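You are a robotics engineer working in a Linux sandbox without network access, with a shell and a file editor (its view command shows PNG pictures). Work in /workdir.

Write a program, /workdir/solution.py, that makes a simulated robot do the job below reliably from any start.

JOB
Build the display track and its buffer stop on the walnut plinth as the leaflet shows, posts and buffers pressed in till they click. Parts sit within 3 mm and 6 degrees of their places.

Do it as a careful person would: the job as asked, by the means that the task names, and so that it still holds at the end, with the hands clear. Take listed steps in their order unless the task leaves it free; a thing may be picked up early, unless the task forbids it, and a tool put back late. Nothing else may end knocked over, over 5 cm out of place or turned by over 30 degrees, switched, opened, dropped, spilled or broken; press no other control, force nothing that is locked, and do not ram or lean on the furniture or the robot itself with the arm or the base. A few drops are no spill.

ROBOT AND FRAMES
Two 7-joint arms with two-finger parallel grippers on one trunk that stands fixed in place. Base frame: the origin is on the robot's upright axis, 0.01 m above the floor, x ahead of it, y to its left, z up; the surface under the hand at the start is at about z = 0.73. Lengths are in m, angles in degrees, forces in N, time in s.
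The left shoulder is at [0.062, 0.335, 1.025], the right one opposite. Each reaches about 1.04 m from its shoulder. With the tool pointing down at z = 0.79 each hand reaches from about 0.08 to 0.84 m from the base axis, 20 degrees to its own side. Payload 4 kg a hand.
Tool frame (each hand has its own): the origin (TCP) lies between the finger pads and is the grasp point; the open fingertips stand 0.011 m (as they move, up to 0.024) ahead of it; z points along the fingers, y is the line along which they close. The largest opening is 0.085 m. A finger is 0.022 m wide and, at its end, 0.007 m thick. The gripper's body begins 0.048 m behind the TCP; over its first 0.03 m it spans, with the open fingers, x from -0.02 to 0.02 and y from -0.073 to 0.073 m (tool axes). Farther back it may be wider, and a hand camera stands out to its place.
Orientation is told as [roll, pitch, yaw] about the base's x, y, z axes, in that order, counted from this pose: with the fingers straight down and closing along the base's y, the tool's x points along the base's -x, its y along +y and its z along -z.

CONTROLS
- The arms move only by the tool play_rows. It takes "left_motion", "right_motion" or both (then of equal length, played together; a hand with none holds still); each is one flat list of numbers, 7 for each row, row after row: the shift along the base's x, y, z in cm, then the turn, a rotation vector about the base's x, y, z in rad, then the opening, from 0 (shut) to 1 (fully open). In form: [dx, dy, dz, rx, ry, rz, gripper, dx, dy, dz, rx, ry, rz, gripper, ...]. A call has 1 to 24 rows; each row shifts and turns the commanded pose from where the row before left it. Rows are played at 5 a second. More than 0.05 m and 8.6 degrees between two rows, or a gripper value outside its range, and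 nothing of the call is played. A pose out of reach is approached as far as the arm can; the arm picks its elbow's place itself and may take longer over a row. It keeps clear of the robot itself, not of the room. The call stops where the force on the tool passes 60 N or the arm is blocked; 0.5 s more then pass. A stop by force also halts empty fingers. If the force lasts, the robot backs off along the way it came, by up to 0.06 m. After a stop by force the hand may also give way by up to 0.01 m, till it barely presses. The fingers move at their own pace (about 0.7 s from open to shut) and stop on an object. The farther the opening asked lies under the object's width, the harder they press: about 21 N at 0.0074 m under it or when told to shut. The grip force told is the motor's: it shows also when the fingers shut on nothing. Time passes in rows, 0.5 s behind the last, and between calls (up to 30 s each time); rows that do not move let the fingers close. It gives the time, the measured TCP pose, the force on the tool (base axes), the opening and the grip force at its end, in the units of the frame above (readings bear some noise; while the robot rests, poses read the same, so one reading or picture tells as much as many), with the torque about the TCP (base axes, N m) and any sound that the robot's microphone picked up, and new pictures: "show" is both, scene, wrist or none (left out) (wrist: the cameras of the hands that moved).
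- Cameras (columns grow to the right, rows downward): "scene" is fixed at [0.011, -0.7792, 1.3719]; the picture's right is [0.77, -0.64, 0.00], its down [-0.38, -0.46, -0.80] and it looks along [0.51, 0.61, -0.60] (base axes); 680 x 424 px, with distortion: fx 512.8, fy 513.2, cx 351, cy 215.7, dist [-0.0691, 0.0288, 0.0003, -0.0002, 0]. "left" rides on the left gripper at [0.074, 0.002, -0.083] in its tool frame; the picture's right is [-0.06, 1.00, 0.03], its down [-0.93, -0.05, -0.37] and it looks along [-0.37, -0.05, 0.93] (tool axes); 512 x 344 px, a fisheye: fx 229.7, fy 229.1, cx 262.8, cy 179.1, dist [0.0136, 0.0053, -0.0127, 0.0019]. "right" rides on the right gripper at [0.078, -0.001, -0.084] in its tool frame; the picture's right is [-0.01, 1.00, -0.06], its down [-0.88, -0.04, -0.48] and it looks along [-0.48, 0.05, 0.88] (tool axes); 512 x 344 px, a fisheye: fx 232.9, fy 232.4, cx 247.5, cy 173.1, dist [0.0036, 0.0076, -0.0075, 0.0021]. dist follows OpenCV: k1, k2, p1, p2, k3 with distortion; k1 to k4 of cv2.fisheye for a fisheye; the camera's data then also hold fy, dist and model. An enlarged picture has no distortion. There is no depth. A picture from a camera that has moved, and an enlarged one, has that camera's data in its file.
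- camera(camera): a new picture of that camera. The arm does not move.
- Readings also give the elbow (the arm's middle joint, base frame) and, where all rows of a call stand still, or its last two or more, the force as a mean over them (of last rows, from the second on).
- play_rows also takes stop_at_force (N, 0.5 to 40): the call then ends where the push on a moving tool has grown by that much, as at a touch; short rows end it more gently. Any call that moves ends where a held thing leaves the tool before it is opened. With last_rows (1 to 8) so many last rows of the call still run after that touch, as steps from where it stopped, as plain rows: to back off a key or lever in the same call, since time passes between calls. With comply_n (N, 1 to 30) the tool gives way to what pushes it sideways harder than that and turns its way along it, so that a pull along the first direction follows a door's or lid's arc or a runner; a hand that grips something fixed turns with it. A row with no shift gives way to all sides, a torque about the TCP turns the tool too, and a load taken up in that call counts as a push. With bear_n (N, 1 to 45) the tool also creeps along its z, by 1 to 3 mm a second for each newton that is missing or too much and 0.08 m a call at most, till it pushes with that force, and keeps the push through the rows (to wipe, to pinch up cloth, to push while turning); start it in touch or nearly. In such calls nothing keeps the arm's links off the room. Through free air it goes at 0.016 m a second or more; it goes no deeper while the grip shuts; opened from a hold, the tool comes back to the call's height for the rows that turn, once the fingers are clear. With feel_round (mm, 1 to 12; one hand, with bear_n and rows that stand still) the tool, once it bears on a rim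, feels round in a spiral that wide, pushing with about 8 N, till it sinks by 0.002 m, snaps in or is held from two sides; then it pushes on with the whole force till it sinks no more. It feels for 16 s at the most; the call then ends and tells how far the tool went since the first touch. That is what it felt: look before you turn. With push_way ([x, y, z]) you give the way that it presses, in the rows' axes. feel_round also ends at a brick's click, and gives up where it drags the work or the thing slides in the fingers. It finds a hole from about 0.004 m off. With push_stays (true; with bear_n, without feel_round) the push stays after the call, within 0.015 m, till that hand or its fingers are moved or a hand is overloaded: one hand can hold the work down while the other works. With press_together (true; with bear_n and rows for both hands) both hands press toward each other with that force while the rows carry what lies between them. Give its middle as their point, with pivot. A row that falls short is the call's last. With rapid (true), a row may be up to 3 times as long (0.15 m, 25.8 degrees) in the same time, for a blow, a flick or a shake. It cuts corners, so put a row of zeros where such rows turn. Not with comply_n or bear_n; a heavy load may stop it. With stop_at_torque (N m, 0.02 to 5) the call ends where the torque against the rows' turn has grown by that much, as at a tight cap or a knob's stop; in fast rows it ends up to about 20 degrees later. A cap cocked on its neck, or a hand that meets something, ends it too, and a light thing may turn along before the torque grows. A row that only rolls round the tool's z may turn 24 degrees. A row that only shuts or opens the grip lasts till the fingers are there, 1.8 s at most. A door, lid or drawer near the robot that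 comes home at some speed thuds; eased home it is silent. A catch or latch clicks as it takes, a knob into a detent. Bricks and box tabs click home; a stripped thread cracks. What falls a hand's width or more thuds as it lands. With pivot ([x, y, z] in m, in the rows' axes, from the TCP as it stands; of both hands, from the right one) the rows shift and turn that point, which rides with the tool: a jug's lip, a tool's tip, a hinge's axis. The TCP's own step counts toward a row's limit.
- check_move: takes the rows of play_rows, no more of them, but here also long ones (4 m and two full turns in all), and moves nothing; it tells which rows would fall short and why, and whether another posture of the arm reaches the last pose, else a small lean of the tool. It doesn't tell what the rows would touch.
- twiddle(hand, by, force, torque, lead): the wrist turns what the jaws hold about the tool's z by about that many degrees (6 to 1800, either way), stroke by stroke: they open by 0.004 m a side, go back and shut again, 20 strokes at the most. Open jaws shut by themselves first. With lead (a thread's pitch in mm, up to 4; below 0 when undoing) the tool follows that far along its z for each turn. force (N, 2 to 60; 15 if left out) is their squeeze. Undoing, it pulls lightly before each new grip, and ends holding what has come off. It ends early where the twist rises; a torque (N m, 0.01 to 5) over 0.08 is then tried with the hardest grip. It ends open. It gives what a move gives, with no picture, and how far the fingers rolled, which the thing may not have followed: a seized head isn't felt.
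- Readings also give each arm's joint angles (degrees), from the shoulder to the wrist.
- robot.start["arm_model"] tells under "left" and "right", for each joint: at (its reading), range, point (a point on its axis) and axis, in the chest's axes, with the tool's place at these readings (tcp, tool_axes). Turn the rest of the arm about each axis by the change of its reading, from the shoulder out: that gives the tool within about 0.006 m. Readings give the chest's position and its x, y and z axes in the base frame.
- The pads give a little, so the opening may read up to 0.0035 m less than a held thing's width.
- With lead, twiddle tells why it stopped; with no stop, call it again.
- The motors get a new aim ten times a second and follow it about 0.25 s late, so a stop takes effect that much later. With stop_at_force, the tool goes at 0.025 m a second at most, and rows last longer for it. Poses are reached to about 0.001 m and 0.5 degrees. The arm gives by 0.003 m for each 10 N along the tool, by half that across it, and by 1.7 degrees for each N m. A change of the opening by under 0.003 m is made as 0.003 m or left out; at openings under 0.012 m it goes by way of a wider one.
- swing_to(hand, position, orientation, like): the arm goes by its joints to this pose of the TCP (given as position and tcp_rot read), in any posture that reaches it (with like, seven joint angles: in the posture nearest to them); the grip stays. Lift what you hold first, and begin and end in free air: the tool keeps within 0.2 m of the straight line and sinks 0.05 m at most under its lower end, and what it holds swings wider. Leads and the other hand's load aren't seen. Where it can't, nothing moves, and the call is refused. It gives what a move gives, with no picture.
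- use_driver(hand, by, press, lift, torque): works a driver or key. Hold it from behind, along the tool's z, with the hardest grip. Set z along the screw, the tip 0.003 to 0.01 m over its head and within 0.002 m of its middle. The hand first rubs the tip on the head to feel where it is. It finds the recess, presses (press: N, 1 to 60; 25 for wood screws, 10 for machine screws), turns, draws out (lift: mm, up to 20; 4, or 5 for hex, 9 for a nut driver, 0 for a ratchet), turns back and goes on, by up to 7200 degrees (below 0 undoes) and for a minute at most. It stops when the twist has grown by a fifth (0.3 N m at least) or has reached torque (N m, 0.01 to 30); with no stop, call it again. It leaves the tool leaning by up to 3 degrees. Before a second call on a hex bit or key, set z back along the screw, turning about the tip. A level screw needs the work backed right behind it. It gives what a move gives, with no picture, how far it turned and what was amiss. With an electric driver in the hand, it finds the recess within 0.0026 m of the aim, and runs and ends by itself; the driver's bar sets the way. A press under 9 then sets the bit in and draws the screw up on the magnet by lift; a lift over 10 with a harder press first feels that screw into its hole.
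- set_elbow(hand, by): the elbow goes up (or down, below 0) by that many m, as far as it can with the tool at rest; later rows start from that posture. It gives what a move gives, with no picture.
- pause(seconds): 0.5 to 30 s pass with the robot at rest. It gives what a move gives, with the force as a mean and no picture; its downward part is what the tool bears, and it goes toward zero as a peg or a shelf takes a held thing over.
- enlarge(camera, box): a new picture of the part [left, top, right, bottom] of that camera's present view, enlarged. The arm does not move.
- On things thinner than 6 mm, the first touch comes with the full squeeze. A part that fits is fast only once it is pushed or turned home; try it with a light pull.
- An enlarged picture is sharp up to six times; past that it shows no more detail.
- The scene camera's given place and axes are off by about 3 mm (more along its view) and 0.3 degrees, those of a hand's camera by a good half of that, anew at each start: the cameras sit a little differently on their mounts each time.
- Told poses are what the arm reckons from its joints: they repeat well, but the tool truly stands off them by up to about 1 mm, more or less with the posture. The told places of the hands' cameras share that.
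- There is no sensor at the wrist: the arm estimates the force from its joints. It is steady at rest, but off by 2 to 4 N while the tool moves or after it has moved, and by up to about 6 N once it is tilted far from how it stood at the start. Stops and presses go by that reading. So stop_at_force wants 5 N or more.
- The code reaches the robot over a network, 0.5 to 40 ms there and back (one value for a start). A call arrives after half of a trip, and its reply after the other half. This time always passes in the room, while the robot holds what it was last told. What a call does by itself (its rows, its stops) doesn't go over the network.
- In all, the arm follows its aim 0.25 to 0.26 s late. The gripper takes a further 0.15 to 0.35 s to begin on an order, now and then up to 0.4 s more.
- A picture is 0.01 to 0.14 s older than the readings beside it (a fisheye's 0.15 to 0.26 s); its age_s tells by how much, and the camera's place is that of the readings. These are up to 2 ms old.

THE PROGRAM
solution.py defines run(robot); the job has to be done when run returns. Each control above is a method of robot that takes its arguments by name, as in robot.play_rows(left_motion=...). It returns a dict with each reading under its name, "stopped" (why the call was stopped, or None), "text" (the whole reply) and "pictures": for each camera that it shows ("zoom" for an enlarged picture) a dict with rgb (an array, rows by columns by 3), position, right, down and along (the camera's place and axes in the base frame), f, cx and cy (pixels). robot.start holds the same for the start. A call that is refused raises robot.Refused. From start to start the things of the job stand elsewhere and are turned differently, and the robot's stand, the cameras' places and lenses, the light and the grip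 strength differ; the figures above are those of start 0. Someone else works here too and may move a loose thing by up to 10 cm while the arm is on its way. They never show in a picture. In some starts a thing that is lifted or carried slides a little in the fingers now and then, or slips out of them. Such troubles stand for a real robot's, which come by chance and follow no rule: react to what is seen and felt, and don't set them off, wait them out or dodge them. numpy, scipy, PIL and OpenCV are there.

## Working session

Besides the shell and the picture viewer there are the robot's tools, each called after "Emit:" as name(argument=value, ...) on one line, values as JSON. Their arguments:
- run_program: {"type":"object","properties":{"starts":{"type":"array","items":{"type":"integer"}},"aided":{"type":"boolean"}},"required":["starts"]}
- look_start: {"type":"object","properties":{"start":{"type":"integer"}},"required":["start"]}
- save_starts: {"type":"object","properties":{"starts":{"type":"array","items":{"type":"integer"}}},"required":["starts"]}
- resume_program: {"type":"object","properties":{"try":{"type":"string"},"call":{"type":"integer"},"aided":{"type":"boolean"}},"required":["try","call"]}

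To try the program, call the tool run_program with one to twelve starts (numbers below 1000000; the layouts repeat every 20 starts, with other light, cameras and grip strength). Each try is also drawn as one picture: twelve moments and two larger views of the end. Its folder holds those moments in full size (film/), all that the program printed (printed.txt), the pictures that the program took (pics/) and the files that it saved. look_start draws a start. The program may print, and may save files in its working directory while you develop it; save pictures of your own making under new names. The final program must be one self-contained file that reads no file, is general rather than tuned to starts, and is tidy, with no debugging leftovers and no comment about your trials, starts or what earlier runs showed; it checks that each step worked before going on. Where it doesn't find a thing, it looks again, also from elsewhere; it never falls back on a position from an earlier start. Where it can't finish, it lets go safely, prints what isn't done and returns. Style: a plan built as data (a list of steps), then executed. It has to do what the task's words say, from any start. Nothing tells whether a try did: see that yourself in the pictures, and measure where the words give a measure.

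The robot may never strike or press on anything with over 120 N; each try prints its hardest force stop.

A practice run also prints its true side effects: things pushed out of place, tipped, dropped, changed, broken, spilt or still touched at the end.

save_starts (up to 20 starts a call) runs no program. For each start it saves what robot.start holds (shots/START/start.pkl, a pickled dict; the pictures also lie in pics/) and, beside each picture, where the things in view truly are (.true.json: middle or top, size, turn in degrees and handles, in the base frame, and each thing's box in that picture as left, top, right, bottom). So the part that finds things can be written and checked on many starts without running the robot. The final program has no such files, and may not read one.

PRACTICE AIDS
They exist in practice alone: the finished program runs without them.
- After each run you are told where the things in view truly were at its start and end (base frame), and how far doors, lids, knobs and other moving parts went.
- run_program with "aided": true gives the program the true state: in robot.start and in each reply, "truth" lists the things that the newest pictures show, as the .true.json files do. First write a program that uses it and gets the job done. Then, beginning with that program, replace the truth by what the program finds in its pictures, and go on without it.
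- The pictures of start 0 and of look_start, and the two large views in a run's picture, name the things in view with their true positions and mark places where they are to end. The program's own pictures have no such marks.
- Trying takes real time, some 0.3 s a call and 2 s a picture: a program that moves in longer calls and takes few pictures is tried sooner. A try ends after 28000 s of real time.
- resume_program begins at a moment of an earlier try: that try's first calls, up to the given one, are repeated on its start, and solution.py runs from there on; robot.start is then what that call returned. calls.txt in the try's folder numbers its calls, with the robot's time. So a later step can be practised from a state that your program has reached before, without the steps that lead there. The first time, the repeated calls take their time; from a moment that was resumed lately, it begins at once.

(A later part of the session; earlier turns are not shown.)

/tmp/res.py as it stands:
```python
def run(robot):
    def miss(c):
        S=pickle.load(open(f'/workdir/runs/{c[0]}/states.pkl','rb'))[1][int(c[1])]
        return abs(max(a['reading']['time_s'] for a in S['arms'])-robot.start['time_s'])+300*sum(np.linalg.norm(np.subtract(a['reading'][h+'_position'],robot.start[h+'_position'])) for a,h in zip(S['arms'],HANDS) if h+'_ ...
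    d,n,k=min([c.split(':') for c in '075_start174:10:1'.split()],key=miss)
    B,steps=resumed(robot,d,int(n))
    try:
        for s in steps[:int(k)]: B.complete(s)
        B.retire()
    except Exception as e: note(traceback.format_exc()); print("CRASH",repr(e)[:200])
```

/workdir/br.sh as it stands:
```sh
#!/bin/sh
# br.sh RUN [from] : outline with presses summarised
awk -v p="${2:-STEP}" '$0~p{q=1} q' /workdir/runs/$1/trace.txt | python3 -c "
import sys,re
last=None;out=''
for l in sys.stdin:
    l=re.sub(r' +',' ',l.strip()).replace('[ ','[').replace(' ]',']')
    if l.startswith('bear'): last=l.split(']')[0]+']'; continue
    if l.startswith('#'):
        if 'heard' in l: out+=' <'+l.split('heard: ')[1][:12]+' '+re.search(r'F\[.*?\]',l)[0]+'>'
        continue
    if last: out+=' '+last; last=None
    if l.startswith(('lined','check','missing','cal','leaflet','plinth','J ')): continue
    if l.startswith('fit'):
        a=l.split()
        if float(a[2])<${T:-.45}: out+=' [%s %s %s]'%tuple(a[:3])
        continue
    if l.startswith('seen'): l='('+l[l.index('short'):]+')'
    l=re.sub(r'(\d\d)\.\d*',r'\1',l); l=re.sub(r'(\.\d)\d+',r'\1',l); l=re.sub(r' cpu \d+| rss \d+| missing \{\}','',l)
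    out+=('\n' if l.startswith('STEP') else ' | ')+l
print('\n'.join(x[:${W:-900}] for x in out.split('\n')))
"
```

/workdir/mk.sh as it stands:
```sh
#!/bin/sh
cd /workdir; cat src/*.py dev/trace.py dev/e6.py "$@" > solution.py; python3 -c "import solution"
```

Emit:
run_program(starts=[183,184,185,186,187,188,189,190])

```text
start 183: the program ran to its end; ended at 857 s after 611 calls; force stops 0; side effects: none; picture: runs/078_start183/film.png
truly, at the start (base frame, m): walnut track plinth middle [0.582, 0.114, 0.744], turned -83.0 degrees; oak sleeper middle [0.532, 0.519, 0.742], turned 2.0 degrees; oak sleeper middle [0.621, 0.555, 0.742], turned -174.0 degrees; oak sleeper middle [0.662, 0.502, 0.742], turned 9.0 degrees; oak sleeper middle [0.75, 0.331, 0.742], turned -86.0 degrees; oak sleeper middle [0.527, 0.382, 0.742], turned -50.0 degrees; oak sleeper middle [0.417, 0.497, 0.742], turned -9.0 degrees; black rail middle [0.419, 0.079, 0.749], turned -85.0 degrees; black rail middle [0.457, 0.082, 0.749], turned -85.0 degrees; red stop beam middle [0.454, -0.252, 0.741], turned -46.0 degrees; brass stop lantern middle [0.705, -0.296, 0.752], turned -145.0 degrees; buffer stop post middle [0.631, -0.16, 0.779], turned 76.0 degrees; buffer stop post middle [0.686, -0.173, 0.779], turned 76.0 degrees; black buffer middle [0.549, -0.257, 0.742], turned 130.0 degrees; black buffer middle [0.513, -0.134, 0.742], turned 88.0 degrees; grooved rail holder middle [0.438, 0.081, 0.74], turned -85.0 degrees
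truly, at the end (base frame, m): walnut track plinth middle [0.583, 0.114, 0.744], turned -83.0 degrees; oak sleeper middle [0.565, 0.255, 0.757], turned -83.0 degrees; oak sleeper middle [0.587, 0.078, 0.757], turned -83.0 degrees; oak sleeper middle [0.582, 0.122, 0.757], turned -83.0 degrees; oak sleeper middle [0.592, 0.034, 0.757], turned -83.0 degrees; oak sleeper middle [0.571, 0.211, 0.757], turned -83.0 degrees; oak sleeper middle [0.576, 0.166, 0.757], turned -83.0 degrees; black rail middle [0.543, 0.136, 0.768], turned -83.0 degrees; black rail middle [0.616, 0.145, 0.768], turned -83.0 degrees; red stop beam middle [0.598, -0.01, 0.814], turned -173.0 degrees; brass stop lantern middle [0.598, -0.01, 0.834], turned 42.0 degrees; buffer stop post middle [0.547, -0.027, 0.783], turned -83.0 degrees; buffer stop post middle [0.651, -0.014, 0.783], turned -83.0 degrees; black buffer middle [0.567, -0.002, 0.814], turned 8.0 degrees; black buffer middle [0.627, 0.005, 0.814], turned 9.0 degrees; black pin cap middle [0.483, 0.619, 0.741], turned -108.0 degrees

start 184: the program ran to its end; ended at 1098 s after 741 calls; force stops 0; side effects: none; picture: runs/078_start184/film.png
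truly, at the start (base frame, m): walnut track plinth middle [0.65, -0.141, 0.754], turned -97.0 degrees; oak sleeper middle [0.581, 0.145, 0.752], turned 83.0 degrees; oak sleeper middle [0.586, 0.1, 0.752], turned 90.0 degrees; oak sleeper middle [0.674, 0.223, 0.752], turned 59.0 degrees; oak sleeper middle [0.721, 0.104, 0.752], turned -117.0 degrees; oak sleeper middle [0.802, 0.211, 0.752], turned 124.0 degrees; oak sleeper middle [0.693, 0.346, 0.752], turned -101.0 degrees; black rail middle [0.505, -0.057, 0.759], turned -103.0 degrees; black rail middle [0.543, -0.065, 0.759], turned -103.0 degrees; red stop beam middle [0.424, -0.423, 0.751], turned -89.0 degrees; brass stop lantern middle [0.822, -0.407, 0.763], turned 61.0 degrees; buffer stop post middle [0.532, -0.392, 0.789], turned 66.0 degrees; buffer stop post middle [0.584, -0.415, 0.789], turned 66.0 degrees; black buffer middle [0.768, -0.513, 0.752], turned -127.0 degrees; black buffer middle [0.669, -0.351, 0.752], turned -141.0 degrees; buffer parts holder middle [0.547, -0.429, 0.752], turned -114.0 degrees
truly, at the end (base frame, m): walnut track plinth middle [0.651, -0.142, 0.754], turned -97.0 degrees; oak sleeper middle [0.667, -0.002, 0.767], turned 83.0 degrees; oak sleeper middle [0.662, -0.046, 0.767], turned -97.0 degrees; oak sleeper middle [0.652, -0.134, 0.767], turned 83.0 degrees; oak sleeper middle [0.647, -0.178, 0.767], turned -97.0 degrees; oak sleeper middle [0.657, -0.09, 0.767], turned 83.0 degrees; oak sleeper middle [0.642, -0.222, 0.767], turned -97.0 degrees; black rail middle [0.69, -0.118, 0.779], turned -97.0 degrees; black rail middle [0.618, -0.11, 0.779], turned -97.0 degrees; red stop beam middle [0.637, -0.267, 0.824], turned 173.0 degrees; brass stop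 lantern middle [0.637, -0.267, 0.845], turned -100.0 degrees; buffer stop post middle [0.583, -0.27, 0.793], turned -97.0 degrees; buffer stop post middle [0.688, -0.283, 0.793], turned -97.0 degrees; black buffer middle [0.668, -0.259, 0.824], turned -6.0 degrees; black buffer middle [0.608, -0.251, 0.824], turned -5.0 degrees; buffer parts holder middle [0.547, -0.43, 0.752], turned -114.0 degrees
sleeper 1: the fingers did not get hold of the part
lantern: the lantern slipped out of the fingers
solution.py:2244: UserWarning: Gimbal lock detected. Setting third angle to zero since it is not possible to uniquely determine all angles.
  plan_note(transfer, parts, seat)

start 185: the program ran to its end; ended at 1006 s after 696 calls; force stops 0; side effects: none; picture: runs/078_start185/film.png
truly, at the start (base frame, m): walnut track plinth middle [0.544, 0.127, 0.748], turned -76.0 degrees; oak sleeper middle [0.405, 0.362, 0.746], turned 25.0 degrees; oak sleeper middle [0.347, 0.36, 0.746], turned 37.0 degrees; oak sleeper middle [0.52, 0.533, 0.746], turned -125.0 degrees; oak sleeper middle [0.355, 0.537, 0.746], turned -65.0 degrees; oak sleeper middle [0.573, 0.456, 0.746], turned -45.0 degrees; oak sleeper middle [0.471, -0.16, 0.746], turned 77.0 degrees; black rail middle [0.629, 0.145, 0.747], turned 104.0 degrees; black rail middle [0.426, 0.126, 0.753], turned -86.0 degrees; red stop beam middle [0.382, 0.481, 0.745], turned -155.0 degrees; brass stop lantern middle [0.714, -0.076, 0.756], turned 102.0 degrees; buffer stop post middle [0.584, -0.14, 0.781], turned 104.0 degrees; buffer stop post middle [0.636, -0.127, 0.781], turned 105.0 degrees; black buffer middle [0.508, -0.066, 0.746], turned 6.0 degrees; black buffer middle [0.709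, -0.132, 0.746], turned -50.0 degrees; walnut valve chest middle [0.486, 0.68, 0.758], turned -48.0 degrees
truly, at the end (base frame, m): walnut track plinth middle [0.544, 0.127, 0.748], turned -76.0 degrees; oak sleeper middle [0.543, 0.135, 0.761], turned 104.0 degrees; oak sleeper middle [0.512, 0.257, 0.761], turned 104.0 degrees; oak sleeper middle [0.522, 0.216, 0.761], turned -76.0 degrees; oak sleeper middle [0.532, 0.176, 0.761], turned -76.0 degrees; oak sleeper middle [0.553, 0.094, 0.761], turned -76.0 degrees; oak sleeper middle [0.563, 0.054, 0.761], turned 104.0 degrees; black rail middle [0.505, 0.144, 0.771], turned 104.0 degrees; black rail middle [0.571, 0.162, 0.771], turned -76.0 degrees; red stop beam middle [0.573, 0.013, 0.814], turned -166.0 degrees; brass stop lantern middle [0.573, 0.013, 0.833], turned 164.0 degrees; buffer stop post middle [0.624, 0.016, 0.785], turned -76.0 degrees; buffer stop post middle [0.527, -0.008, 0.785], turned -76.0 degrees; black buffer middle [0.543, 0.016, 0.814], turned 14.0 degrees; black buffer middle [0.598, 0.03, 0.814], turned 96.0 degrees; black pin cap middle [0.315, 0.614, 0.746], turned -137.0 degrees

start 186: the program ran to its end; ended at 835 s after 626 calls; force stops 0; side effects: none; picture: runs/078_start186/film.png
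truly, at the start (base frame, m): walnut track plinth middle [0.526, 0.06, 0.754], turned -86.0 degrees; oak sleeper middle [0.405, 0.326, 0.752], turned -87.0 degrees; oak sleeper middle [0.446, 0.259, 0.752], turned 77.0 degrees; oak sleeper middle [0.343, 0.422, 0.752], turned -178.0 degrees; oak sleeper middle [0.487, 0.537, 0.752], turned -75.0 degrees; oak sleeper middle [0.653, 0.383, 0.752], turned -81.0 degrees; oak sleeper middle [0.541, 0.403, 0.752], turned 19.0 degrees; black rail middle [0.309, 0.098, 0.753], turned 94.0 degrees; black rail middle [0.404, 0.084, 0.758], turned -76.0 degrees; red stop beam middle [0.386, -0.174, 0.751], turned -111.0 degrees; brass stop lantern middle [0.382, -0.074, 0.762], turned 97.0 degrees; buffer stop post middle [0.61, -0.19, 0.786], turned 67.0 degrees; buffer stop post middle [0.658, -0.209, 0.786], turned 67.0 degrees; black buffer middle [0.475, -0.236, 0.752], turned -101.0 degrees; black buffer middle [0.45, -0.309, 0.752], turned -162.0 degrees; buffer parts holder middle [0.624, -0.224, 0.752], turned -113.0 degrees
truly, at the end (base frame, m): walnut track plinth middle [0.528, 0.061, 0.754], turned -86.0 degrees; oak sleeper middle [0.519, 0.191, 0.766], turned -86.0 degrees; oak sleeper middle [0.528, 0.069, 0.766], turned 94.0 degrees; oak sleeper middle [0.534, -0.013, 0.766], turned -86.0 degrees; oak sleeper middle [0.531, 0.028, 0.766], turned -86.0 degrees; oak sleeper middle [0.522, 0.15, 0.766], turned 94.0 degrees; oak sleeper middle [0.525, 0.109, 0.766], turned 94.0 degrees; black rail middle [0.493, 0.085, 0.776], turned 94.0 degrees; black rail middle [0.56, 0.089, 0.776], turned -86.0 degrees; red stop beam middle [0.536, -0.053, 0.818], turned -176.0 degrees; brass stop lantern middle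 [0.536, -0.053, 0.837], turned 100.0 degrees; buffer stop post middle [0.585, -0.06, 0.789], turned -86.0 degrees; buffer stop post middle [0.489, -0.066, 0.789], turned -86.0 degrees; black buffer middle [0.563, -0.041, 0.818], turned -177.0 degrees; black buffer middle [0.508, -0.045, 0.818], turned -176.0 degrees; black pin cap middle [0.298, 0.654, 0.752], turned -28.0 degrees

start 187: the program ran to its end; ended at 1022 s after 689 calls; force stops 0; side effects: none; picture: runs/078_start187/film.png
truly, at the start (base frame, m): walnut track plinth middle [0.581, 0.1, 0.749], turned -89.0 degrees; oak sleeper middle [0.507, 0.563, 0.747], turned 53.0 degrees; oak sleeper middle [0.448, 0.332, 0.747], turned -79.0 degrees; oak sleeper middle [0.541, 0.413, 0.747], turned -92.0 degrees; oak sleeper middle [0.597, 0.345, 0.747], turned -68.0 degrees; oak sleeper middle [0.712, 0.508, 0.747], turned -166.0 degrees; oak sleeper middle [0.432, 0.403, 0.747], turned 141.0 degrees; black rail middle [0.436, 0.055, 0.754], turned -86.0 degrees; black rail middle [0.476, 0.058, 0.754], turned -86.0 degrees; red stop beam middle [0.632, -0.319, 0.746], turned -1.0 degrees; brass stop lantern middle [0.512, -0.13, 0.758], turned -164.0 degrees; buffer stop post middle [0.622, -0.173, 0.785], turned 103.0 degrees; buffer stop post middle [0.679, -0.16, 0.785], turned 103.0 degrees; black buffer middle [0.728, -0.112, 0.747], turned 131.0 degrees; black buffer middle [0.605, -0.091, 0.747], turned 94.0 degrees; grooved rail holder middle [0.456, 0.057, 0.745], turned -86.0 degrees
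truly, at the end (base frame, m): walnut track plinth middle [0.582, 0.097, 0.749], turned -89.0 degrees; oak sleeper middle [0.583, 0.014, 0.763], turned 91.0 degrees; oak sleeper middle [0.581, 0.152, 0.763], turned 91.0 degrees; oak sleeper middle [0.58, 0.244, 0.763], turned -89.0 degrees; oak sleeper middle [0.583, 0.06, 0.763], turned -89.0 degrees; oak sleeper middle [0.58, 0.197, 0.763], turned 91.0 degrees; oak sleeper middle [0.582, 0.105, 0.763], turned -89.0 degrees; black rail middle [0.544, 0.125, 0.774], turned -89.0 degrees; black rail middle [0.619, 0.127, 0.774], turned -89.0 degrees; red stop beam middle [0.584, -0.033, 0.821], turned -179.0 degrees; brass stop lantern middle [0.584, -0.032, 0.843], turned -129.0 degrees; buffer stop post middle [0.53, -0.044, 0.789], turned -89.0 degrees; buffer stop post middle [0.639, -0.042, 0.789], turned -89.0 degrees; black buffer middle [0.552, -0.021, 0.821], turned -179.0 degrees; black buffer middle [0.615, -0.02, 0.821], turned 2.0 degrees; black pin cap middle [0.355, 0.578, 0.746], turned -81.0 degrees

start 188: the program ran to its end; ended at 891 s after 636 calls; force stops 0; side effects: none; picture: runs/078_start188/film.png
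truly, at the start (base frame, m): walnut track plinth middle [0.546, 0.114, 0.751], turned -86.0 degrees; oak sleeper middle [0.389, 0.294, 0.749], turned -52.0 degrees; oak sleeper middle [0.514, 0.459, 0.749], turned -179.0 degrees; oak sleeper middle [0.379, 0.529, 0.749], turned -35.0 degrees; oak sleeper middle [0.416, -0.258, 0.749], turned 38.0 degrees; oak sleeper middle [0.629, 0.463, 0.749], turned -131.0 degrees; oak sleeper middle [0.719, 0.378, 0.749], turned -103.0 degrees; black rail middle [0.367, 0.093, 0.756], turned -83.0 degrees; black rail middle [0.404, 0.098, 0.756], turned -83.0 degrees; red stop beam middle [0.446, 0.368, 0.748], turned -14.0 degrees; brass stop lantern middle [0.557, -0.105, 0.759], turned 161.0 degrees; buffer stop post middle [0.555, -0.18, 0.784], turned 67.0 degrees; buffer stop post middle [0.605, -0.201, 0.784], turned 67.0 degrees; black buffer middle [0.391, -0.135, 0.749], turned 78.0 degrees; black buffer middle [0.652, -0.268, 0.749], turned 162.0 degrees; black pin cap middle [0.48, 0.595, 0.749], turned -126.0 degrees
truly, at the end (base frame, m): walnut track plinth middle [0.546, 0.113, 0.751], turned -86.0 degrees; oak sleeper middle [0.543, 0.163, 0.763], turned -85.0 degrees; oak sleeper middle [0.54, 0.205, 0.763], turned 94.0 degrees; oak sleeper middle [0.546, 0.121, 0.763], turned 95.0 degrees; oak sleeper middle [0.549, 0.079, 0.763], turned -86.0 degrees; oak sleeper middle [0.536, 0.247, 0.763], turned -86.0 degrees; oak sleeper middle [0.553, 0.037, 0.763], turned 94.0 degrees; black rail middle [0.579, 0.142, 0.774], turned -86.0 degrees; black rail middle [0.51, 0.137, 0.774], turned -86.0 degrees; red stop beam middle [0.556, -0.005, 0.817], turned -176.0 degrees; brass stop lantern middle [0.556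, -0.005, 0.837], turned 173.0 degrees; buffer stop post middle [0.606, -0.011, 0.788], turned -86.0 degrees; buffer stop post middle [0.506, -0.019, 0.788], turned -86.0 degrees; black buffer middle [0.584, 0.008, 0.817], turned 5.0 degrees; black buffer middle [0.526, 0.004, 0.817], turned -176.0 degrees; black pin cap middle [0.48, 0.595, 0.749], turned -126.0 degrees
sleeper 1: the fingers did not get hold of the part

start 189: the program ran to its end; ended at 837 s after 572 calls; force stops 0; side effects: none; picture: runs/078_start189/film.png
truly, at the start (base frame, m): walnut track plinth middle [0.54, -0.111, 0.749], turned -89.0 degrees; oak sleeper middle [0.463, 0.128, 0.747], turned -77.0 degrees; oak sleeper middle [0.49, 0.373, 0.747], turned 127.0 degrees; oak sleeper middle [0.415, 0.233, 0.747], turned -13.0 degrees; oak sleeper middle [0.415, -0.437, 0.747], turned 22.0 degrees; oak sleeper middle [0.651, 0.189, 0.747], turned -130.0 degrees; oak sleeper middle [0.62, 0.328, 0.747], turned -12.0 degrees; black rail middle [0.383, -0.072, 0.754], turned -84.0 degrees; black rail middle [0.422, -0.068, 0.754], turned -84.0 degrees; red stop beam middle [0.522, 0.203, 0.746], turned -179.0 degrees; brass stop lantern middle [0.413, -0.296, 0.758], turned 115.0 degrees; buffer stop post middle [0.485, -0.365, 0.784], turned 99.0 degrees; buffer stop post middle [0.541, -0.355, 0.784], turned 99.0 degrees; black buffer middle [0.602, -0.499, 0.747], turned -104.0 degrees; black buffer middle [0.375, -0.307, 0.747], turned 86.0 degrees; display track leaflet middle [0.731, -0.089, 0.869], turned -90.0 degrees
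truly, at the end (base frame, m): walnut track plinth middle [0.54, -0.112, 0.749], turned -89.0 degrees; oak sleeper middle [0.537, 0.03, 0.762], turned 91.0 degrees; oak sleeper middle [0.541, -0.148, 0.762], turned -89.0 degrees; oak sleeper middle [0.539, -0.059, 0.762], turned 91.0 degrees; oak sleeper middle [0.538, -0.014, 0.762], turned -89.0 degrees; oak sleeper middle [0.542, -0.193, 0.762], turned 91.0 degrees; oak sleeper middle [0.54, -0.104, 0.762], turned -89.0 degrees; black rail middle [0.576, -0.082, 0.774], turned -89.0 degrees; black rail middle [0.503, -0.084, 0.774], turned -89.0 degrees; red stop beam middle [0.543, -0.237, 0.819], turned -178.0 degrees; brass stop lantern middle [0.543, -0.237, 0.84], turned -46.0 degrees; buffer stop post middle [0.596, -0.246, 0.788], turned -89.0 degrees; buffer stop post middle [0.49, -0.249, 0.788], turned -89.0 degrees; black buffer middle [0.573, -0.224, 0.819], turned 1.0 degrees; black buffer middle [0.512, -0.226, 0.819], turned 1.0 degrees; black pin cap middle [0.365, 0.454, 0.747], turned -149.0 degrees

start 190: the program ran to its end; ended at 729 s after 548 calls; force stops 0; side effects: tk beam is still touched; picture: runs/078_start190/film.png
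truly, at the start (base frame, m): walnut track plinth middle [0.597, 0.127, 0.758], turned 102.0 degrees; oak sleeper middle [0.495, 0.456, 0.756], turned -103.0 degrees; oak sleeper middle [0.535, -0.285, 0.756], turned 176.0 degrees; oak sleeper middle [0.474, 0.4, 0.756], turned -78.0 degrees; oak sleeper middle [0.759, 0.37, 0.756], turned -100.0 degrees; oak sleeper middle [0.603, 0.378, 0.756], turned -79.0 degrees; oak sleeper middle [0.459, 0.341, 0.756], turned -99.0 degrees; black rail middle [0.453, 0.041, 0.763], turned -85.0 degrees; black rail middle [0.49, 0.044, 0.763], turned -85.0 degrees; red stop beam middle [0.636, 0.477, 0.755], turned -46.0 degrees; brass stop lantern middle [0.566, -0.093, 0.766], turned 125.0 degrees; buffer stop post middle [0.638, -0.18, 0.791], turned 83.0 degrees; buffer stop post middle [0.691, -0.187, 0.791], turned 83.0 degrees; black buffer middle [0.591, -0.179, 0.756], turned -108.0 degrees; black buffer middle [0.774, -0.301, 0.756], turned 75.0 degrees; grooved rail holder middle [0.472, 0.043, 0.754], turned -85.0 degrees
truly, at the end (base frame, m): walnut track plinth middle [0.597, 0.127, 0.758], turned 102.0 degrees; oak sleeper middle [0.607, 0.078, 0.771], turned 101.0 degrees; oak sleeper middle [0.582, 0.202, 0.771], turned -78.0 degrees; oak sleeper middle [0.624, -0.005, 0.771], turned 102.0 degrees; oak sleeper middle [0.59, 0.16, 0.771], turned 102.0 degrees; oak sleeper middle [0.599, 0.119, 0.771], turned 102.0 degrees; oak sleeper middle [0.616, 0.037, 0.771], turned 101.0 degrees; black rail middle [0.569, 0.093, 0.781], turned -78.0 degrees; black rail middle [0.636, 0.108, 0.781], turned -78.0 degrees; red stop beam middle [0.32, -0.488, 0.966], turned 90.0 degrees; brass stop lantern middle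 [0.566, -0.093, 0.766], turned 125.0 degrees; buffer stop post middle [0.62, 0.263, 0.795], turned 102.0 degrees; buffer stop post middle [0.522, 0.243, 0.795], turned 102.0 degrees; black buffer middle [0.591, -0.179, 0.756], turned -108.0 degrees; black buffer middle [0.774, -0.301, 0.756], turned 75.0 degrees; black pin cap middle [0.426, 0.567, 0.756], turned -119.0 degrees
beam: the beam slipped out of the fingers
beam: the right hand has no free way
beam: there is no room for the beam
beam: there is no room for the beam
beam: there is no room for the beam
beam: there is no room for the beam
beam: there is no room for the beam
beam: there is no room for the beam
beam: there is no room for the beam
Stopped: beam could not be fitted. Not done: beam, buffer 1, buffer 2, lantern.
```

```bash
cd /workdir && ./sm.sh 078 | cut -c1-330; W=2500 ./br.sh 078_start190 "STEP beam" | head -5
```

```text
== 078_start183 4 snaps 0 thuds 0 blocked
  post 1@8/248: P *4N (3.1 4.5)
  post 2@9/279: P *5N (2.0 1.8)
  beam@10/309: M (0.7 1.0) (0.4 0.6)
  buffer 1@11/366: P 0.9 4.8 *20N (0.3 0.4)
  buffer 2@12/462: S f P 1.1 4.6 *18N (0.4 0.4)
== 078_start184 4 snaps 0 thuds 0 blocked
  sleeper 1@1/101: f P (0.0 0.5)
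  post 1@10/285: P *29N (0.9 2.3)
  post 2@11/327: P *32N (0.2 2.3)
  buffer 1@13/422: S f P 1.1 4.0 *17N (0.4 0.5)
  buffer 2@15/549: S f P suppressed no hand can look there 1.2 4.2 *21N (0.1 0.4)
  lantern@18/684: f S f P (0.0 0.4)
== 078_start185 4 snaps 0 thuds 0 blocked
  sleeper 1@0/135: P f P (0.0 0.6)
  rail 2@8/293: DRAG f P (-0.6 0.3)
  post 1@10/346: P *21N (0.6 2.1)
  post 2@11/387: P P *14N (0.0 0.7)
  buffer 1@13/467: P f S f P 0.9 *11N (0.8 0.6)
  buffer 2@16/576: S f P 2.2 *9N (0.5 0.2)
== 078_start186 4 snaps 0 thuds 0 blocked
  post 1@8/244: P *22N (2.2 1.0)
  post 2@9/284: P *23N (1.0 1.5)
  buffer 1@11/369: P 0.5 2.1 *26N (0.3 0.6)
  buffer 2@12/466: P 0.6 1.9 3.9 (4.7 0.6) SQ *36N (0.0 0.8)
== 078_start187 4 snaps 0 thuds 0 blocked
  post 1@8/242: P *7N (1.3 0.3)
  post 2@9/272: P f P *1N (0.0 0.7)
  buffer 1@12/367: P 0.9 3.8 *23N (0.0 0.7)
  buffer 2@13/475: DRAG f DRAG f DRAG f S f P 1.0 3.7 *23N (0.6 0.5)
== 078_start188 4 snaps 0 thuds 0 blocked
  sleeper 1@1/99: f P (0.0 1.0)
  post 1@10/275: P *13N (2.1 1.0)
  post 2@11/306: P *13N (1.8 1.2)
  beam@12/338: M (2.5 2.4) (0.0 0.4)
  buffer 1@13/394: P 1.9 *8N (0.8 0.7)
  buffer 2@14/468: S f P noroute suppressed the right hand has no free way 1.8 *8N (0.2 0.5)
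== 078_start189 4 snaps 0 thuds 0 blocked
  post 1@8/242: P *16N (0.8 0.2)
  post 2@9/282: P *14N (1.1 3.2)
  beam@10/318: M (4.6 0.6) (0.4 0.8)
  buffer 1@11/370: S f P 2.1 *6N (0.5 0.3)
  buffer 2@13/452: S f P 1.3 *9N (0.5 0.5)
== 078_start190 2 snaps 0 thuds 0 blocked
  post 1@8/290: P *36N (0.5 0.3)
  post 2@9/384: P *17N (0.8 1.1)
  beam@11/445: f M noroute the right hand has no free way there is no room for the beam there is no room for the beam there is no room for the beam there is no room for the beam there is no room for the beam there is no room for the beam there is no room for the beam beam could not be fitted. Not done: beam, buffer 1, buffer 2, 

STEP beam call 423 state 10 | PLAN beam at [635 477 754] up [0. 1. 0.0] left lean 1 c51 -> right lean 30 c26 MEET [558 -5.8 822] | PRINT beam: the beam slipped out of the fingers
STEP beam call 445 state 11 missing {'beam': 1} | FOUND state 12 | PLAN beam at [590 394 754] up [-0. -1. -0.] left lean 0 c51 -> right lean 30 c26 MEET [558 -5.9 822] | NO ROUTE right [556 -32 830] [-134 -27 42] [552 238 880] [-179 -29 11] | PRINT beam: the right hand has no free way | PRINT beam: there is no room for the beam | PRINT beam: there is no room for the beam | PRINT beam: there is no room for the beam | PRINT beam: there is no room for the beam | PRINT beam: there is no room for the beam | PRINT beam: there is no room for the beam | PRINT beam: there is no room for the beam | PRINT Stopped: beam could not be fitted. Not done: beam, buffer 1, buffer 2, lantern. | suppressed there is no room for the beam
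```

View /workdir/runs/078_start190/film.png

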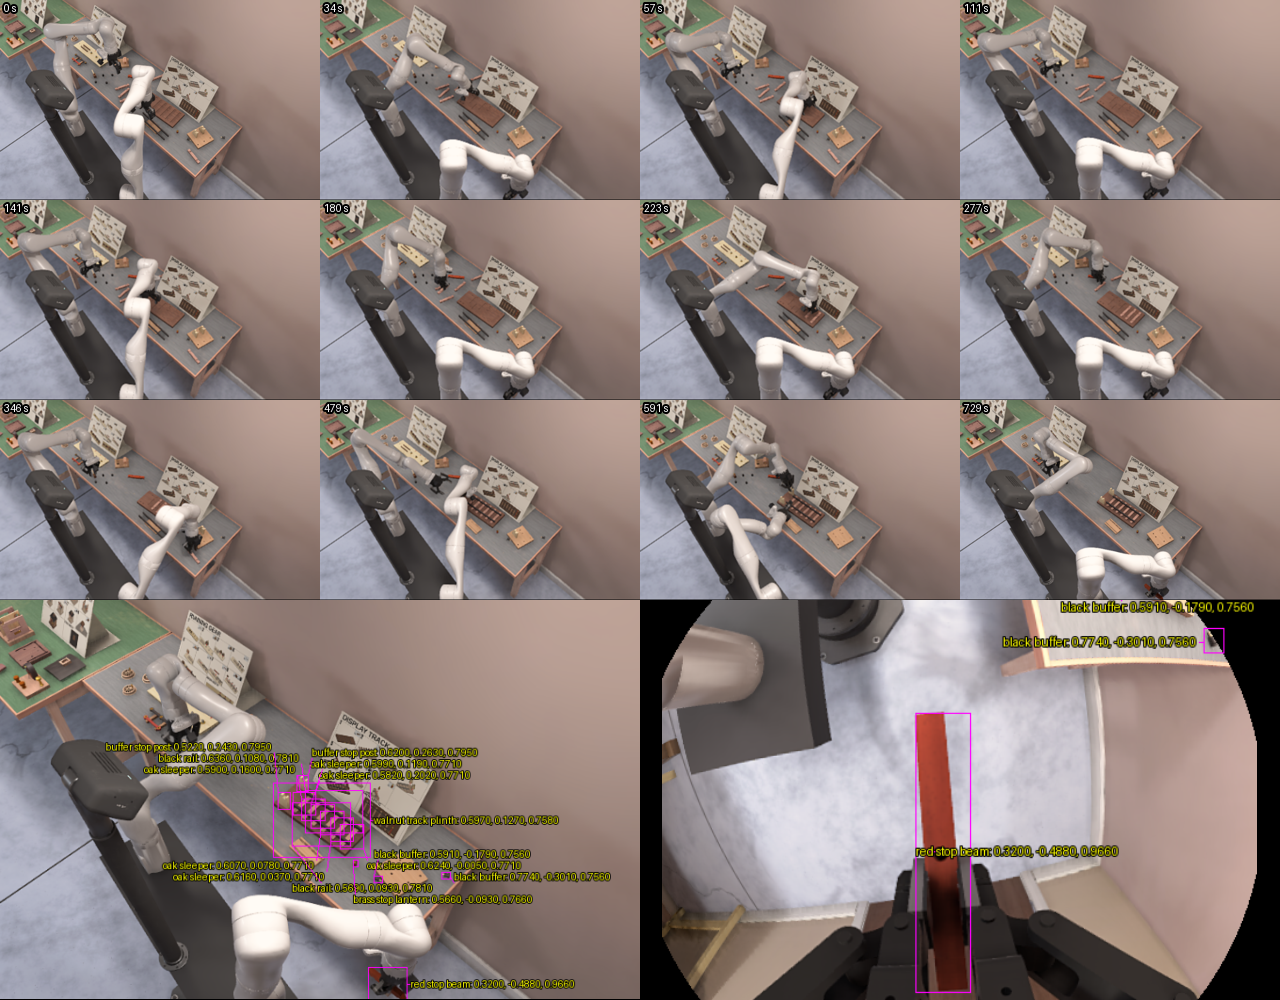

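```bash
cd /workdir && awk '/STEP beam call 445/{q=1} q' runs/078_start190/trace.txt | grep -v "^  fit" | cut -c1-200 | head -70; sed -n 470,548p runs/078_start190/calls.txt | cut -c1-150 | awk '{print}' | head -90
```

```text
STEP beam call 445 state 11 cpu 88 rss 404 missing {'beam': 1}
  #447 t644 l n7 d[ -6.37 147.73 -19.37]  -> [555.9 244.1 990.1] F[ 0.9  0.  -0.6] w85.3 g0.1 J7 -36.2 | 
J beam slot0 score 0.91 at [590.57 394.84 754.33] up [-0. -1. -0.] n0
FOUND state 12
PLAN beam at [590.57 394.84 754.33] up [-0. -1. -0.] left lean 0 c51 -> right lean 30 c26 MEET [558.42  -5.9  822.92] 
  #452 t650 l n6 d[0. 0. 0.]  -> [555.9 244.  990. ] F[ 1.   0.2 -0.7] w35.1 g0.1 J7 -36.2 | 
  #454 t652 l n9 d[  55.6   149.21 -170.88]  -> [611.1 393.5 818.5] F[0.8 0.6 0.3] w35.1 g0.0 J7 14.0 | 
  #456 t653 l n2 d[ -0.01   0.64 -14.28]  -> [611.5 393.5 804.1] F[0.9 0.  0. ] w35.1 g0.0 J7 14.4 | 
  #457 t655 l n1 d[ -0.12   0.25 -29.26] {'stop_at_force': 8} -> [610.7 393.9 775.3] F[2.3 1.1 0.2] w35.1 g0.2 J7 14.6 | 
  #458 t657 l n5 d[0. 0. 0.]  -> [610.7 393.9 775.2] F[2.3 1.  0.2] w20.9 g71.5 J7 14.6 | 
  #459 t658 l n6 d[ 0.  0. 45.]  -> [611.5 394.2 821.1] F[ 1.7  0.6 -2.3] w20.9 g72.0 J7 14.2 | 
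  #461 t664 l n24 d[ -29.15 -192.21   60.  ]  -> [581.5 201.1 880.3] F[2.9 0.5 0.3] w20.9 g71.4 J7 115.8 | 
  #462 t669 l n24 d[ -27.76 -183.05  -44.43]  -> [553.6  18.1 836.1] F[ 2.9  0.3 -0.1] w20.9 g71.7 J7 170.7 | 
  #463 t670 l n1 d[0. 0. 0.]  -> [553.6  17.8 836.3] F[ 2.9  0.4 -0.1] w20.9 g71.6 J7 170.7 | 
  #465 t674 r n18 d[ 245.87  437.29 -125.81]  -> [565.9 -63.6 860.7] F[-1.2 -1.   2. ] w29.9 g0.0 J7 53.0 | 
  #468 t675 r n2 d[ -2.76   8.54 -12.4 ]  -> [562.9 -55.  848.5] F[-1.4 -1.   2.2] w29.9 g0.1 J7 56.3 | 
  #469 t677 r n1 d[ -7.08  23.09 -17.78] {'stop_at_force': 8} -> [556.3 -32.  830.5] F[-1.5 -0.8  1.8] w29.9 g0.1 J7 56.5 | 
  #470 t679 r n5 d[0. 0. 0.]  -> [556.1 -32.1 830.5] F[-1.7 -0.8  2.3] w13.3 g72.0 J7 56.6 | 
  #471 t681 l n4 d[0. 0. 0.]  -> [553.7  17.6 836.2] F[ 2.8 -0.4 -0.2] w33.1 g0.0 J7 170.8 | 
  #472 t682 l n6 d[-30.76  15.72  28.85]  -> [523.   32.6 864.4] F[ 1.5 -0.2 -1.2] w33.1 g0.0 J7 168.0 | 
  check: left hand would fall short: row 6, 7, 8, 9, 10, 11, 12, 13, 14, 15, 16, 17, 18, 19, 20, 21, 22, 23, 24 (row 6: joint 6, 7 at its end (1 is at the shoulder); short by 0.015 m and 5.0 degrees; 
  check: left hand would fall short: row 3, 4, 5, 6, 7, 8, 9, 10, 11, 12, 13, 14, 15, 16, 17, 18, 19, 20, 21, 22 (row 3: joint 6, 7 at its end (1 is at the shoulder); short by 0.012 m and 3.0 degrees;
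  #476 t688 l n24 d[-168.    386.81  102.22]  -> [354.8 419.6 967.9] F[3.3 0.4 0.5] w33.1 g0.0 J7 40.4 | 
  #477 t690 l n7 d[-35.    80.59  21.3 ]  -> [319.4 499.4 989.3] F[1.8 1.7 0.2] w33.1 g0.1 J7 13.2 | 
  check: right hand would fall short: row 12 (row 12: the arm would meet the other arm; short by 0.018 m and 4.0 degrees; no clear posture reaches the last pose from here; it does with the tool turned
  check: right hand would fall short: row 11, 12 (row 11: the arm would meet the other arm; short by 0.006 m and 2.0 degrees; no clear posture reaches the last pose from here; it does with the tool tu
  check: right hand would fall short: row 15 (row 15: the arm would meet the other arm; short by 0.019 m and 0.0 degrees; no clear posture reaches the last pose from here; it does with the tool turned
  check: right hand would fall short: row 12, 13 (row 12: the arm would meet the other arm; short by 0.02 m and 5.0 degrees; no clear posture reaches the last pose from here; it does with the tool tur
  check: right hand would fall short: row 13, 14 (row 13: the arm would meet the other arm; short by 0.011 m and 3.0 degrees; no clear posture reaches the last pose from here; it does with the tool tu
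  check: right hand would fall short: row 15, 16 (row 15: the arm would meet the other arm; short by 0.005 m and 1.0 degrees; no clear posture reaches the last pose from here; it does with the tool tu
  check: right hand would fall short: row 14, 15, 16 (row 14: the arm would meet the other arm; short by 0.004 m and 1.0 degrees; no clear posture reaches the last pose from here; it does with the too
  check: right hand would fall short: row 15, 16, 17, 18, 19, 20, 21, 22, 23, 24 (row 15: the arm would meet the other arm; short by 0.015 m and 4.0 degrees; no clear posture reaches the last pose fro
  check: right hand would fall short: row 17, 18, 19, 20, 21, 22, 23, 24 (row 17: joint 7 at its end (1 is at the shoulder); short by 0.008 m and 10.0 degrees; no clear posture reaches the last pose f
  check: right hand would fall short: row 17, 18, 19, 20, 21, 22, 23, 24 (row 17: joint 7 at its end (1 is at the shoulder); short by 0.005 m and 4.0 degrees; no clear posture reaches the last pose fr
  check: right hand would fall short: row 17, 18, 19, 20, 21, 22, 23, 24 (row 17: joint 7 at its end (1 is at the shoulder); short by 0.016 m and 20.0 degrees; no clear posture reaches the last pose f
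  check: right hand would fall short: row 18, 19, 20, 21, 22, 23, 24 (row 18: joint 7 at its end (1 is at the shoulder); short by 0.014 m and 16.0 degrees; no clear posture reaches the last pose from 
NO ROUTE right [556.1 -32.1 830.5] [-134.   -27.3   42.4] [552.93 238.37 880.55] [-179.55  -29.66   11.53]
  #491 t694 r n13 d[-156.1  -267.9   177.42]  -> [ 400.1 -300.3 1008.1] F[-1.1 -1.3  2.3] w13.3 g72.3 J7 68.3 | 
  #492 t698 r n1 d[0 0 0]  -> [ 399.8 -299.7 1008.2] F[ 1.2  0.  -1.1] w13.3 g72.3 J7 15.3 | 
  check: right hand would fall short: row 15, 16, 17 (row 15: the arm would meet the other arm; short by 0.02 m and 1.0 degrees; no clear posture reaches the last pose from here; it does with the tool
  check: right hand would fall short: row 14, 15, 16, 17 (row 14: the arm would meet the other arm; short by 0.004 m and 0.0 degrees; no clear posture reaches the last pose from here; it does with the
  check: right hand would fall short: row 14, 15, 16, 17 (row 14: the arm would meet the other arm; short by 0.01 m and 1.0 degrees; no clear posture reaches the last pose from here; it does with the 
  check: right hand would fall short: row 18, 19, 20 (row 18: the arm would meet the other arm; short by 0.032 m and 2.0 degrees; no clear posture reaches the last pose from here; it does with the too
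  check: right hand would fall short: row 14, 15, 16, 17 (row 14: the arm would meet the other arm; short by 0.022 m and 1.0 degrees; no clear posture reaches the last pose from here; it does with the
  check: right hand would fall short: row 18, 19, 20, 21, 22, 23, 24 (row 18: the arm would meet the other arm; short by 0.033 m and 2.0 degrees; no clear posture reaches the last pose from here; it d
  check: right hand would fall short: row 17, 18, 19, 20, 21, 22, 23, 24 (row 17: the arm would meet the other arm; short by 0.005 m and 0.0 degrees; no clear posture reaches the last pose from here; 
  check: right hand would fall short: row 16, 17, 18, 19, 20, 21, 22, 23, 24 (row 16: the arm would meet the other arm; short by 0.034 m and 2.0 degrees; no clear posture reaches the last pose from he
  check: right hand would fall short: row 14, 15, 16, 17, 18, 19, 20, 21, 22, 23, 24 (row 14: the arm would meet the robot's body; short by 0.01 m and 1.0 degrees; no clear posture reaches the last po
  check: right hand would fall short: row 18, 19, 20, 21, 22, 23, 24 (row 18: joint 7 at its end (1 is at the shoulder); short by 0.018 m and 10.0 degrees; no clear posture reaches the last pose from 
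  check: right hand would fall short: row 17, 18, 19, 20, 21, 22, 23, 24 (row 17: joint 7 at its end (1 is at the shoulder); short by 0.021 m and 12.0 degrees; no clear posture reaches the last pose f
  check: right hand would fall short: row 17, 18, 19, 20, 21, 22, 23, 24 (row 17: joint 7 at its end (1 is at the shoulder); short by 0.022 m and 13.0 degrees; no clear posture reaches the last pose f
  #505 t707 r n1 d[0 0 0]  -> [ 400.3 -300.1 1007.9] F[ 0.8 -1.1 -1.2] w13.3 g71.7 J7 165.9 | 
  check: right hand would fall short: row 20, 21, 22, 23 (row 20: the arm would meet the other arm; short by 0.012 m and 4.0 degrees; no clear posture reaches the last pose from here; it does with the
  check: right hand would fall short: row 18, 19, 20, 21, 22, 23, 24 (row 18: the arm would meet the other arm; short by 0.012 m and 4.0 degrees; no clear posture reaches the last pose from here; it d
  check: right hand would fall short: row 18, 19, 20, 21, 22, 23, 24 (row 18: the arm would meet the other arm; short by 0.02 m and 6.0 degrees; no clear posture reaches the last pose from here; it do
  check: right hand would fall short: row 17, 18, 19, 20, 21, 22, 23, 24 (row 17: the arm would meet the other arm; short by 0.027 m and 8.0 degrees; no clear posture reaches the last pose from here; 
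  check: right hand would fall short: row 13, 14, 15, 16, 17, 18, 19, 20, 21, 22, 23, 24 (row 13: joint 6, 7 at its end (1 is at the shoulder); short by 0.029 m and 9.0 degrees; no clear posture reach
  check: right hand would fall short: row 11, 12, 13, 14, 15, 16, 17, 18, 19, 20, 21, 22, 23, 24 (row 11: joint 7 at its end (1 is at the shoulder); short by 0.01 m and 3.0 degrees; no clear posture r
  check: right hand would fall short: row 11, 12, 13, 14, 15, 16, 17, 18, 19, 20, 21, 22, 23, 24 (row 11: joint 6, 7 at its end (1 is at the shoulder); short by 0.011 m and 4.0 degrees; no clear postu
  check: right hand would fall short: row 20, 21, 22, 23, 24 (row 20: the arm would meet the other arm; short by 0.049 m and 14.0 degrees; no clear posture reaches the last pose from here; it does wit
  check: right hand would fall short: row 13, 14, 15, 16, 17, 18, 19, 20, 21, 22, 23, 24 (row 13: joint 7 at its end (1 is at the shoulder); short by 0.004 m and 1.0 degrees; no clear posture reaches 
  check: right hand would fall short: row 11, 12, 13, 14, 15, 16, 17, 18, 19, 20, 21, 22, 23, 24 (row 11: joint 6, 7 at its end (1 is at the shoulder); short by 0.012 m and 4.0 degrees; no clear postu
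  check: right hand would fall short: row 19, 20, 21, 22, 23, 24 (row 19: the arm would meet the other arm; short by 0.047 m and 14.0 degrees; no clear posture reaches the last pose from here; it does
  check: right hand would fall short: row 14, 15, 16, 17, 18, 19, 20, 21, 22, 23, 24 (row 14: joint 6, 7 at its end (1 is at the shoulder); short by 0.029 m and 10.0 degrees; no clear posture reaches 
  #518 t713 r n1 d[0 0 0]  -> [ 400.3 -300.  1008. ] F[-1.  -0.4  0.9] w13.3 g71.8 J7 70.4 | 
  check: right hand would fall short: row 16, 17 (row 16: the arm would meet the other arm; short by 0.01 m and 1.0 degrees; no clear posture reaches the last pose from here; it does with the tool tur
  check: right hand would fall short: row 15, 16, 17 (row 15: the arm would meet the other arm; short by 0.004 m and 0.0 degrees; no clear posture reaches the last pose from here; it does with the too
  check: right hand would fall short: row 15, 16, 17 (row 15: the arm would meet the other arm; short by 0.011 m and 1.0 degrees; no clear posture reaches the last pose from here; it does with the too
  check: right hand would fall short: row 19, 20 (row 19: the arm would meet the other arm; short by 0.026 m and 3.0 degrees; no clear posture reaches the last pose from here; it does with the tool tu
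  check: right hand would fall short: row 15, 16, 17 (row 15: the arm would meet the other arm; short by 0.014 m and 2.0 degrees; no clear posture reaches the last pose from here; it does with the too
470 679.0 s play_rows
471 680.8 s play_rows
472 682.5 s play_rows
473 682.6 s check_move
474 682.7 s check_move
475 682.7 s check_move
476 688.0 s play_rows
477 690.0 s play_rows
478 690.0 s check_move
479 690.1 s check_move
480 690.1 s check_move
481 690.2 s check_move
482 690.3 s check_move
483 690.3 s check_move
484 690.4 s check_move
485 690.5 s check_move
486 690.6 s check_move
487 690.6 s check_move
488 690.7 s check_move
489 690.8 s check_move
490 690.8 s check_move
491 694.0 s play_rows
492 697.6 s swing_to
493 697.6 s check_move
494 697.7 s check_move
495 697.8 s check_move
496 697.8 s check_move
497 697.9 s check_move
498 698.0 s check_move
499 698.1 s check_move
500 698.1 s check_move
501 698.2 s check_move
502 698.3 s check_move
503 698.4 s check_move
504 698.5 s check_move
505 706.7 s swing_to
506 706.8 s check_move
507 706.8 s check_move
508 706.9 s check_move
509 707.0 s check_move
510 707.0 s check_move
511 707.1 s check_move
512 707.1 s check_move
513 707.2 s check_move
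514 707.3 s check_move
515 707.3 s check_move
516 707.4 s check_move
517 707.5 s check_move
518 713.2 s swing_to
519 713.3 s check_move
520 713.4 s check_move
521 713.4 s check_move
522 713.5 s check_move
523 713.6 s check_move
524 713.6 s check_move
525 713.7 s check_move
526 713.8 s check_move
527 713.9 s check_move
528 713.9 s check_move
529 714.0 s check_move
530 714.1 s check_move
531 714.8 s play_rows
532 715.5 s play_rows
533 716.3 s play_rows
534 717.1 s play_rows
535 717.9 s play_rows
536 718.6 s play_rows
537 719.4 s play_rows
538 720.1 s play_rows
539 720.9 s play_rows
540 721.6 s play_rows
541 722.4 s play_rows
542 723.1 s play_rows
543 723.9 s play_rows
544 724.6 s play_rows
545 725.4 s play_rows
546 726.1 s play_rows
547 726.2 s check_move
548 729.0 s play_rows
```

```bash
cd /workdir && cat res.sh; cat dev/trace.py | head -80; cat dev/e6.py | head -70
```

```text
#!/bin/sh
# res.sh RUNDIR STATE NSTEPS [extra python before]
cat > /tmp/res.py <<X
def run(robot):
    B,steps=resumed(robot,'$1',$2)
    try:
        ${4:-pass}
        for s in steps[:$3]: B.complete(s)
        B.retire()
    except Exception as e: note(traceback.format_exc()); print("CRASH",repr(e)[:200])
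    pickle.dump(LOG,open('seen.pkl','wb'))
X
/workdir/mk.sh /tmp/res.py

import pickle,time,traceback,os
np.set_printoptions(precision=2,suppress=True,linewidth=200)
_L=open('trace.txt','w'); _N=[0,0]
import builtins
def note(*a): builtins.print(*a,file=_L,flush=True)
def ps(T): return f"{T[:3,3]*1000} {Rotation.from_matrix(T[:3,:3]).as_euler('xyz',degrees=True)}"
class Spy:
    def __init__(s,r): s._r=r; s.start=r.start; s.Refused=r.Refused; s.truth=r.start.get('truth')
    def __getattr__(s,n):
        def f(**k):
            r=getattr(s._r,n)(**k); _N[0]+=1
            if r.get('truth'): s.truth=r['truth']
            if n in('play_rows','swing_to','pause'):
                for h in HANDS:
                    if h+'_motion' in k or k.get('hand')==h:
                        m=np.array(k.get(h+'_motion',[0]*7)).reshape(-1,7); o={a:b for a,b in k.items() if 'motion' not in a and n=='play_rows'}
                        extra=[l for l in r['text'].split('\n') if l.strip() and not l.startswith(('left_','right_','chest','time_s')) and 'joints allow' not in l and not l.startswith('stops so far')]
                        note(f"  #{_N[0]} t{r['time_s']:.0f} {h[0]} n{len(m)} d{m[:,:3].sum(0)*10} {o or ''} -> {np.array(r[h+'_position'])*1000} F{np.array(r[h+'_contact_force'])} w{r[h+'_gripper_width']*1000:.1f} g{r[h+'_grip_force']} J7 {r[h+'_joint angles'][6]} | {' '.join(extra).replace('the force on the tool changed by as much as was asked; the commanded pose now lies on the row','FORCE')[:330]}")
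            elif n=='check_move' and 'fall short' in r['text']: note('  check:',r['text'][:300])
            return r
        return f
def draw(things,v,others=(),label=''):
    im=v.picture['rgb'][:,:,::-1].copy()
    for t in things:
        p=probe(t,v,1.2*MM,[o for o in others if o is not t])
        if not len(p.points): continue
        w=p.match(np.zeros(len(p.points)),.3*MM)[1]
        for u,a in zip(v.project(p.points),w):
            cv2.circle(im,tuple(int(c*16) for c in u),12,(0,int(255*min(1,2*a)),int(255*min(1,2-2*a))) if a>.25 else (255,0,255),-1,cv2.LINE_AA,4)
    cv2.putText(im,label,(3,14),0,.5,(0,0,0),3); cv2.putText(im,label,(3,14),0,.5,(0,255,255),1)
    return im
_fit=fit
def fit(thing,views,doubt,others=(),axes=np.eye(3)):
    t,sc=_fit(thing,views,doubt,others,axes)
    if not QUIET[0]:
        _N[1]+=1; d=step_between(thing.pose,t.pose)
        note(f"  fit{_N[1]} {thing.kind} {sc:.2f} moved {d[:3]*1000} {np.degrees(d[3:])}")
        cv2.imwrite(f'f{_N[1]:03d}.jpg',draw([t],views[-1],others,f'{_N[1]} {thing.kind} {sc:.2f}'),[1,92])
    return t,sc
QUIET=[False]


LOG=[]
def pack(v): return (v.picture,v.mount.offset,v.riders[0].pose)
def judge(B,guess,slotted,view,close,thing,score):
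    thing=thing or guess
    if score>.3: note(f'J {guess.kind} slot{int(slotted)} score {score:.2f} at {thing.middle*1000} up {thing.pose[2,:3]} n{len(LOG)}')
    if len(LOG)<0 and (B.bench.built or B.bench.last_seen or score>.33): LOG.append(dict(kind=guess.kind,pose=guess.pose,slotted=slotted,view=pack(view),close=pack(close),known=[(x.kind,x.pose,x.shape.size*1000) for x in B.bench.things()],table=B.bench.table.pose))
def plan_note(t,parts,seat):
    if t is None: return note('PLAN none',[ps(p.pose) for p in parts])
    lean=lambda T:round(angle(T[:3,2],-Z))
    note(f'PLAN {t.part.kind} at {t.part.middle*1000} up {t.part.pose[2,:3]} {t.pick.arm.hand} lean {lean(t.pick.tool(t.part.pose))} c{t.pick.cost:.0f} -> {t.put.arm.hand} lean {lean(t.put.tool(seat if t.stopover is None else t.stopover))} c{t.put.cost:.0f}','' if t.meeting is None else f'MEET {t.meeting[:3,3]*1000}','' if t.stopover is None else f'STOP {ps(t.stopover)}')
class suppress:
    def __init__(s,*a): pass
    def __enter__(s): pass
    def __exit__(s,t,e,tb):
        if t is Setback: note('suppressed',e); return True
import builtins
def print(*a): note('PRINT',*a); builtins.print(*a)
def quietly(f):
    def g(*a,**k):
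        old=QUIET[0]; QUIET[0]=True
        try: return f(*a,**k)
        finally: QUIET[0]=old
    return g
Scout.scan=quietly(Scout.scan); Scout.survey=quietly(Scout.survey)
STATES=[]
def state(B,tag):
    b=B.bench; P=lambda t:(t.kind,t.pose.copy(),t.shape.size*1000)
    STATES.append(dict(tag=tag,call=_N[0],plinth=P(b.plinth),height=b.height,upright=b.upright,table=b.table.pose,fixtures=[P(t) for t in b.fixtures.values()],loose=[P(t) for t in b.loose],built={n:P(t) for n,t in b.built.items()},last=dict(b.last_seen),
        arms=[dict(offset=a.mount.offset,aim=a.aim,jaws=a.jaws,snags=list(a.snags),reading={k:v for k,v in a.reading.items() if k!='pictures'}) for a in B.arms]))
    pickle.dump((START[0],STATES),open('states.pkl','wb'))
_attempt=Builder.attempt
def attempt(B,step):
    note(f'STEP {step.name} call {_N[0]} state {len(STATES)} cpu {time.process_time():.0f} rss {__import__('resource').getrusage(0).ru_maxrss//1000} missing {dict(B.bench.missing())}'); state(B,step.name); CUR[0]=step
    return _attempt(B,step)
Builder.attempt=attempt
_find=Scout.find_parts
def find_parts(B,kind):
    n=_N[0]; r=_find(B,kind)
    if _N[0]!=n: note('FOUND state',len(STATES)); state(B,CUR[0].name)
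    return r
Scout.find_parts=find_parts
_sq=Builder.squeeze
def _squeeze(B,step):
    note(f'SQUEEZE call {_N[0]} state {len(STATES)}'); state(B,step.name); return _sq(B,step)
Builder.squeeze=_squeeze
START=[None]; CUR=[None]
_run=run
def run(robot):
    START[0]=robot.start
    try: _run(Spy(robot))
    except Exception as e: note(traceback.format_exc()); print("CRASH",repr(e)[:200])
    pickle.dump(LOG,open('seen.pkl','wb'))
def restore(B,S):
    SH=lambda k,s:(leaflet_shape(s) if k=='leaflet' else b.shapes[k])
    k,P,s=S['plinth']; b=B.bench=Bench(Thing(k,plinth_shape(s),P),s); T=lambda e:Thing(e[0],SH(e[0],e[2]),e[1])
    b.height,b.upright,b.table=S['height'],S['upright'],Thing('table',TABLE,S['table'])
    b.fixtures={e[0]:T(e) for e in S['fixtures']}; b.loose=[T(e) for e in S['loose']]; b.built={n:T(e) for n,e in S['built'].items()}; b.last_seen=S['last']
    for a,e in zip(B.arms,S['arms']):
        a.mount.offset,a.mount.doubt,a.aim,a.jaws,a.snags,a.reading=e['offset'],.7*MM,e['aim'],e['jaws'],e['snags'],e['reading']
    return b
def resumed(robot,d,n):
    start,states=pickle.load(open(f'/workdir/runs/{d}/states.pkl','rb')); S=states[n]
    r=Spy(robot); r.start=START[0]=start; B=Builder(r); restore(B,S); _N[0]=S['call']
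    CUR[0]=PLAN[[s.name for s in PLAN].index(S['tag'])]
    return B,PLAN[[s.name for s in PLAN].index(S['tag']):]
```

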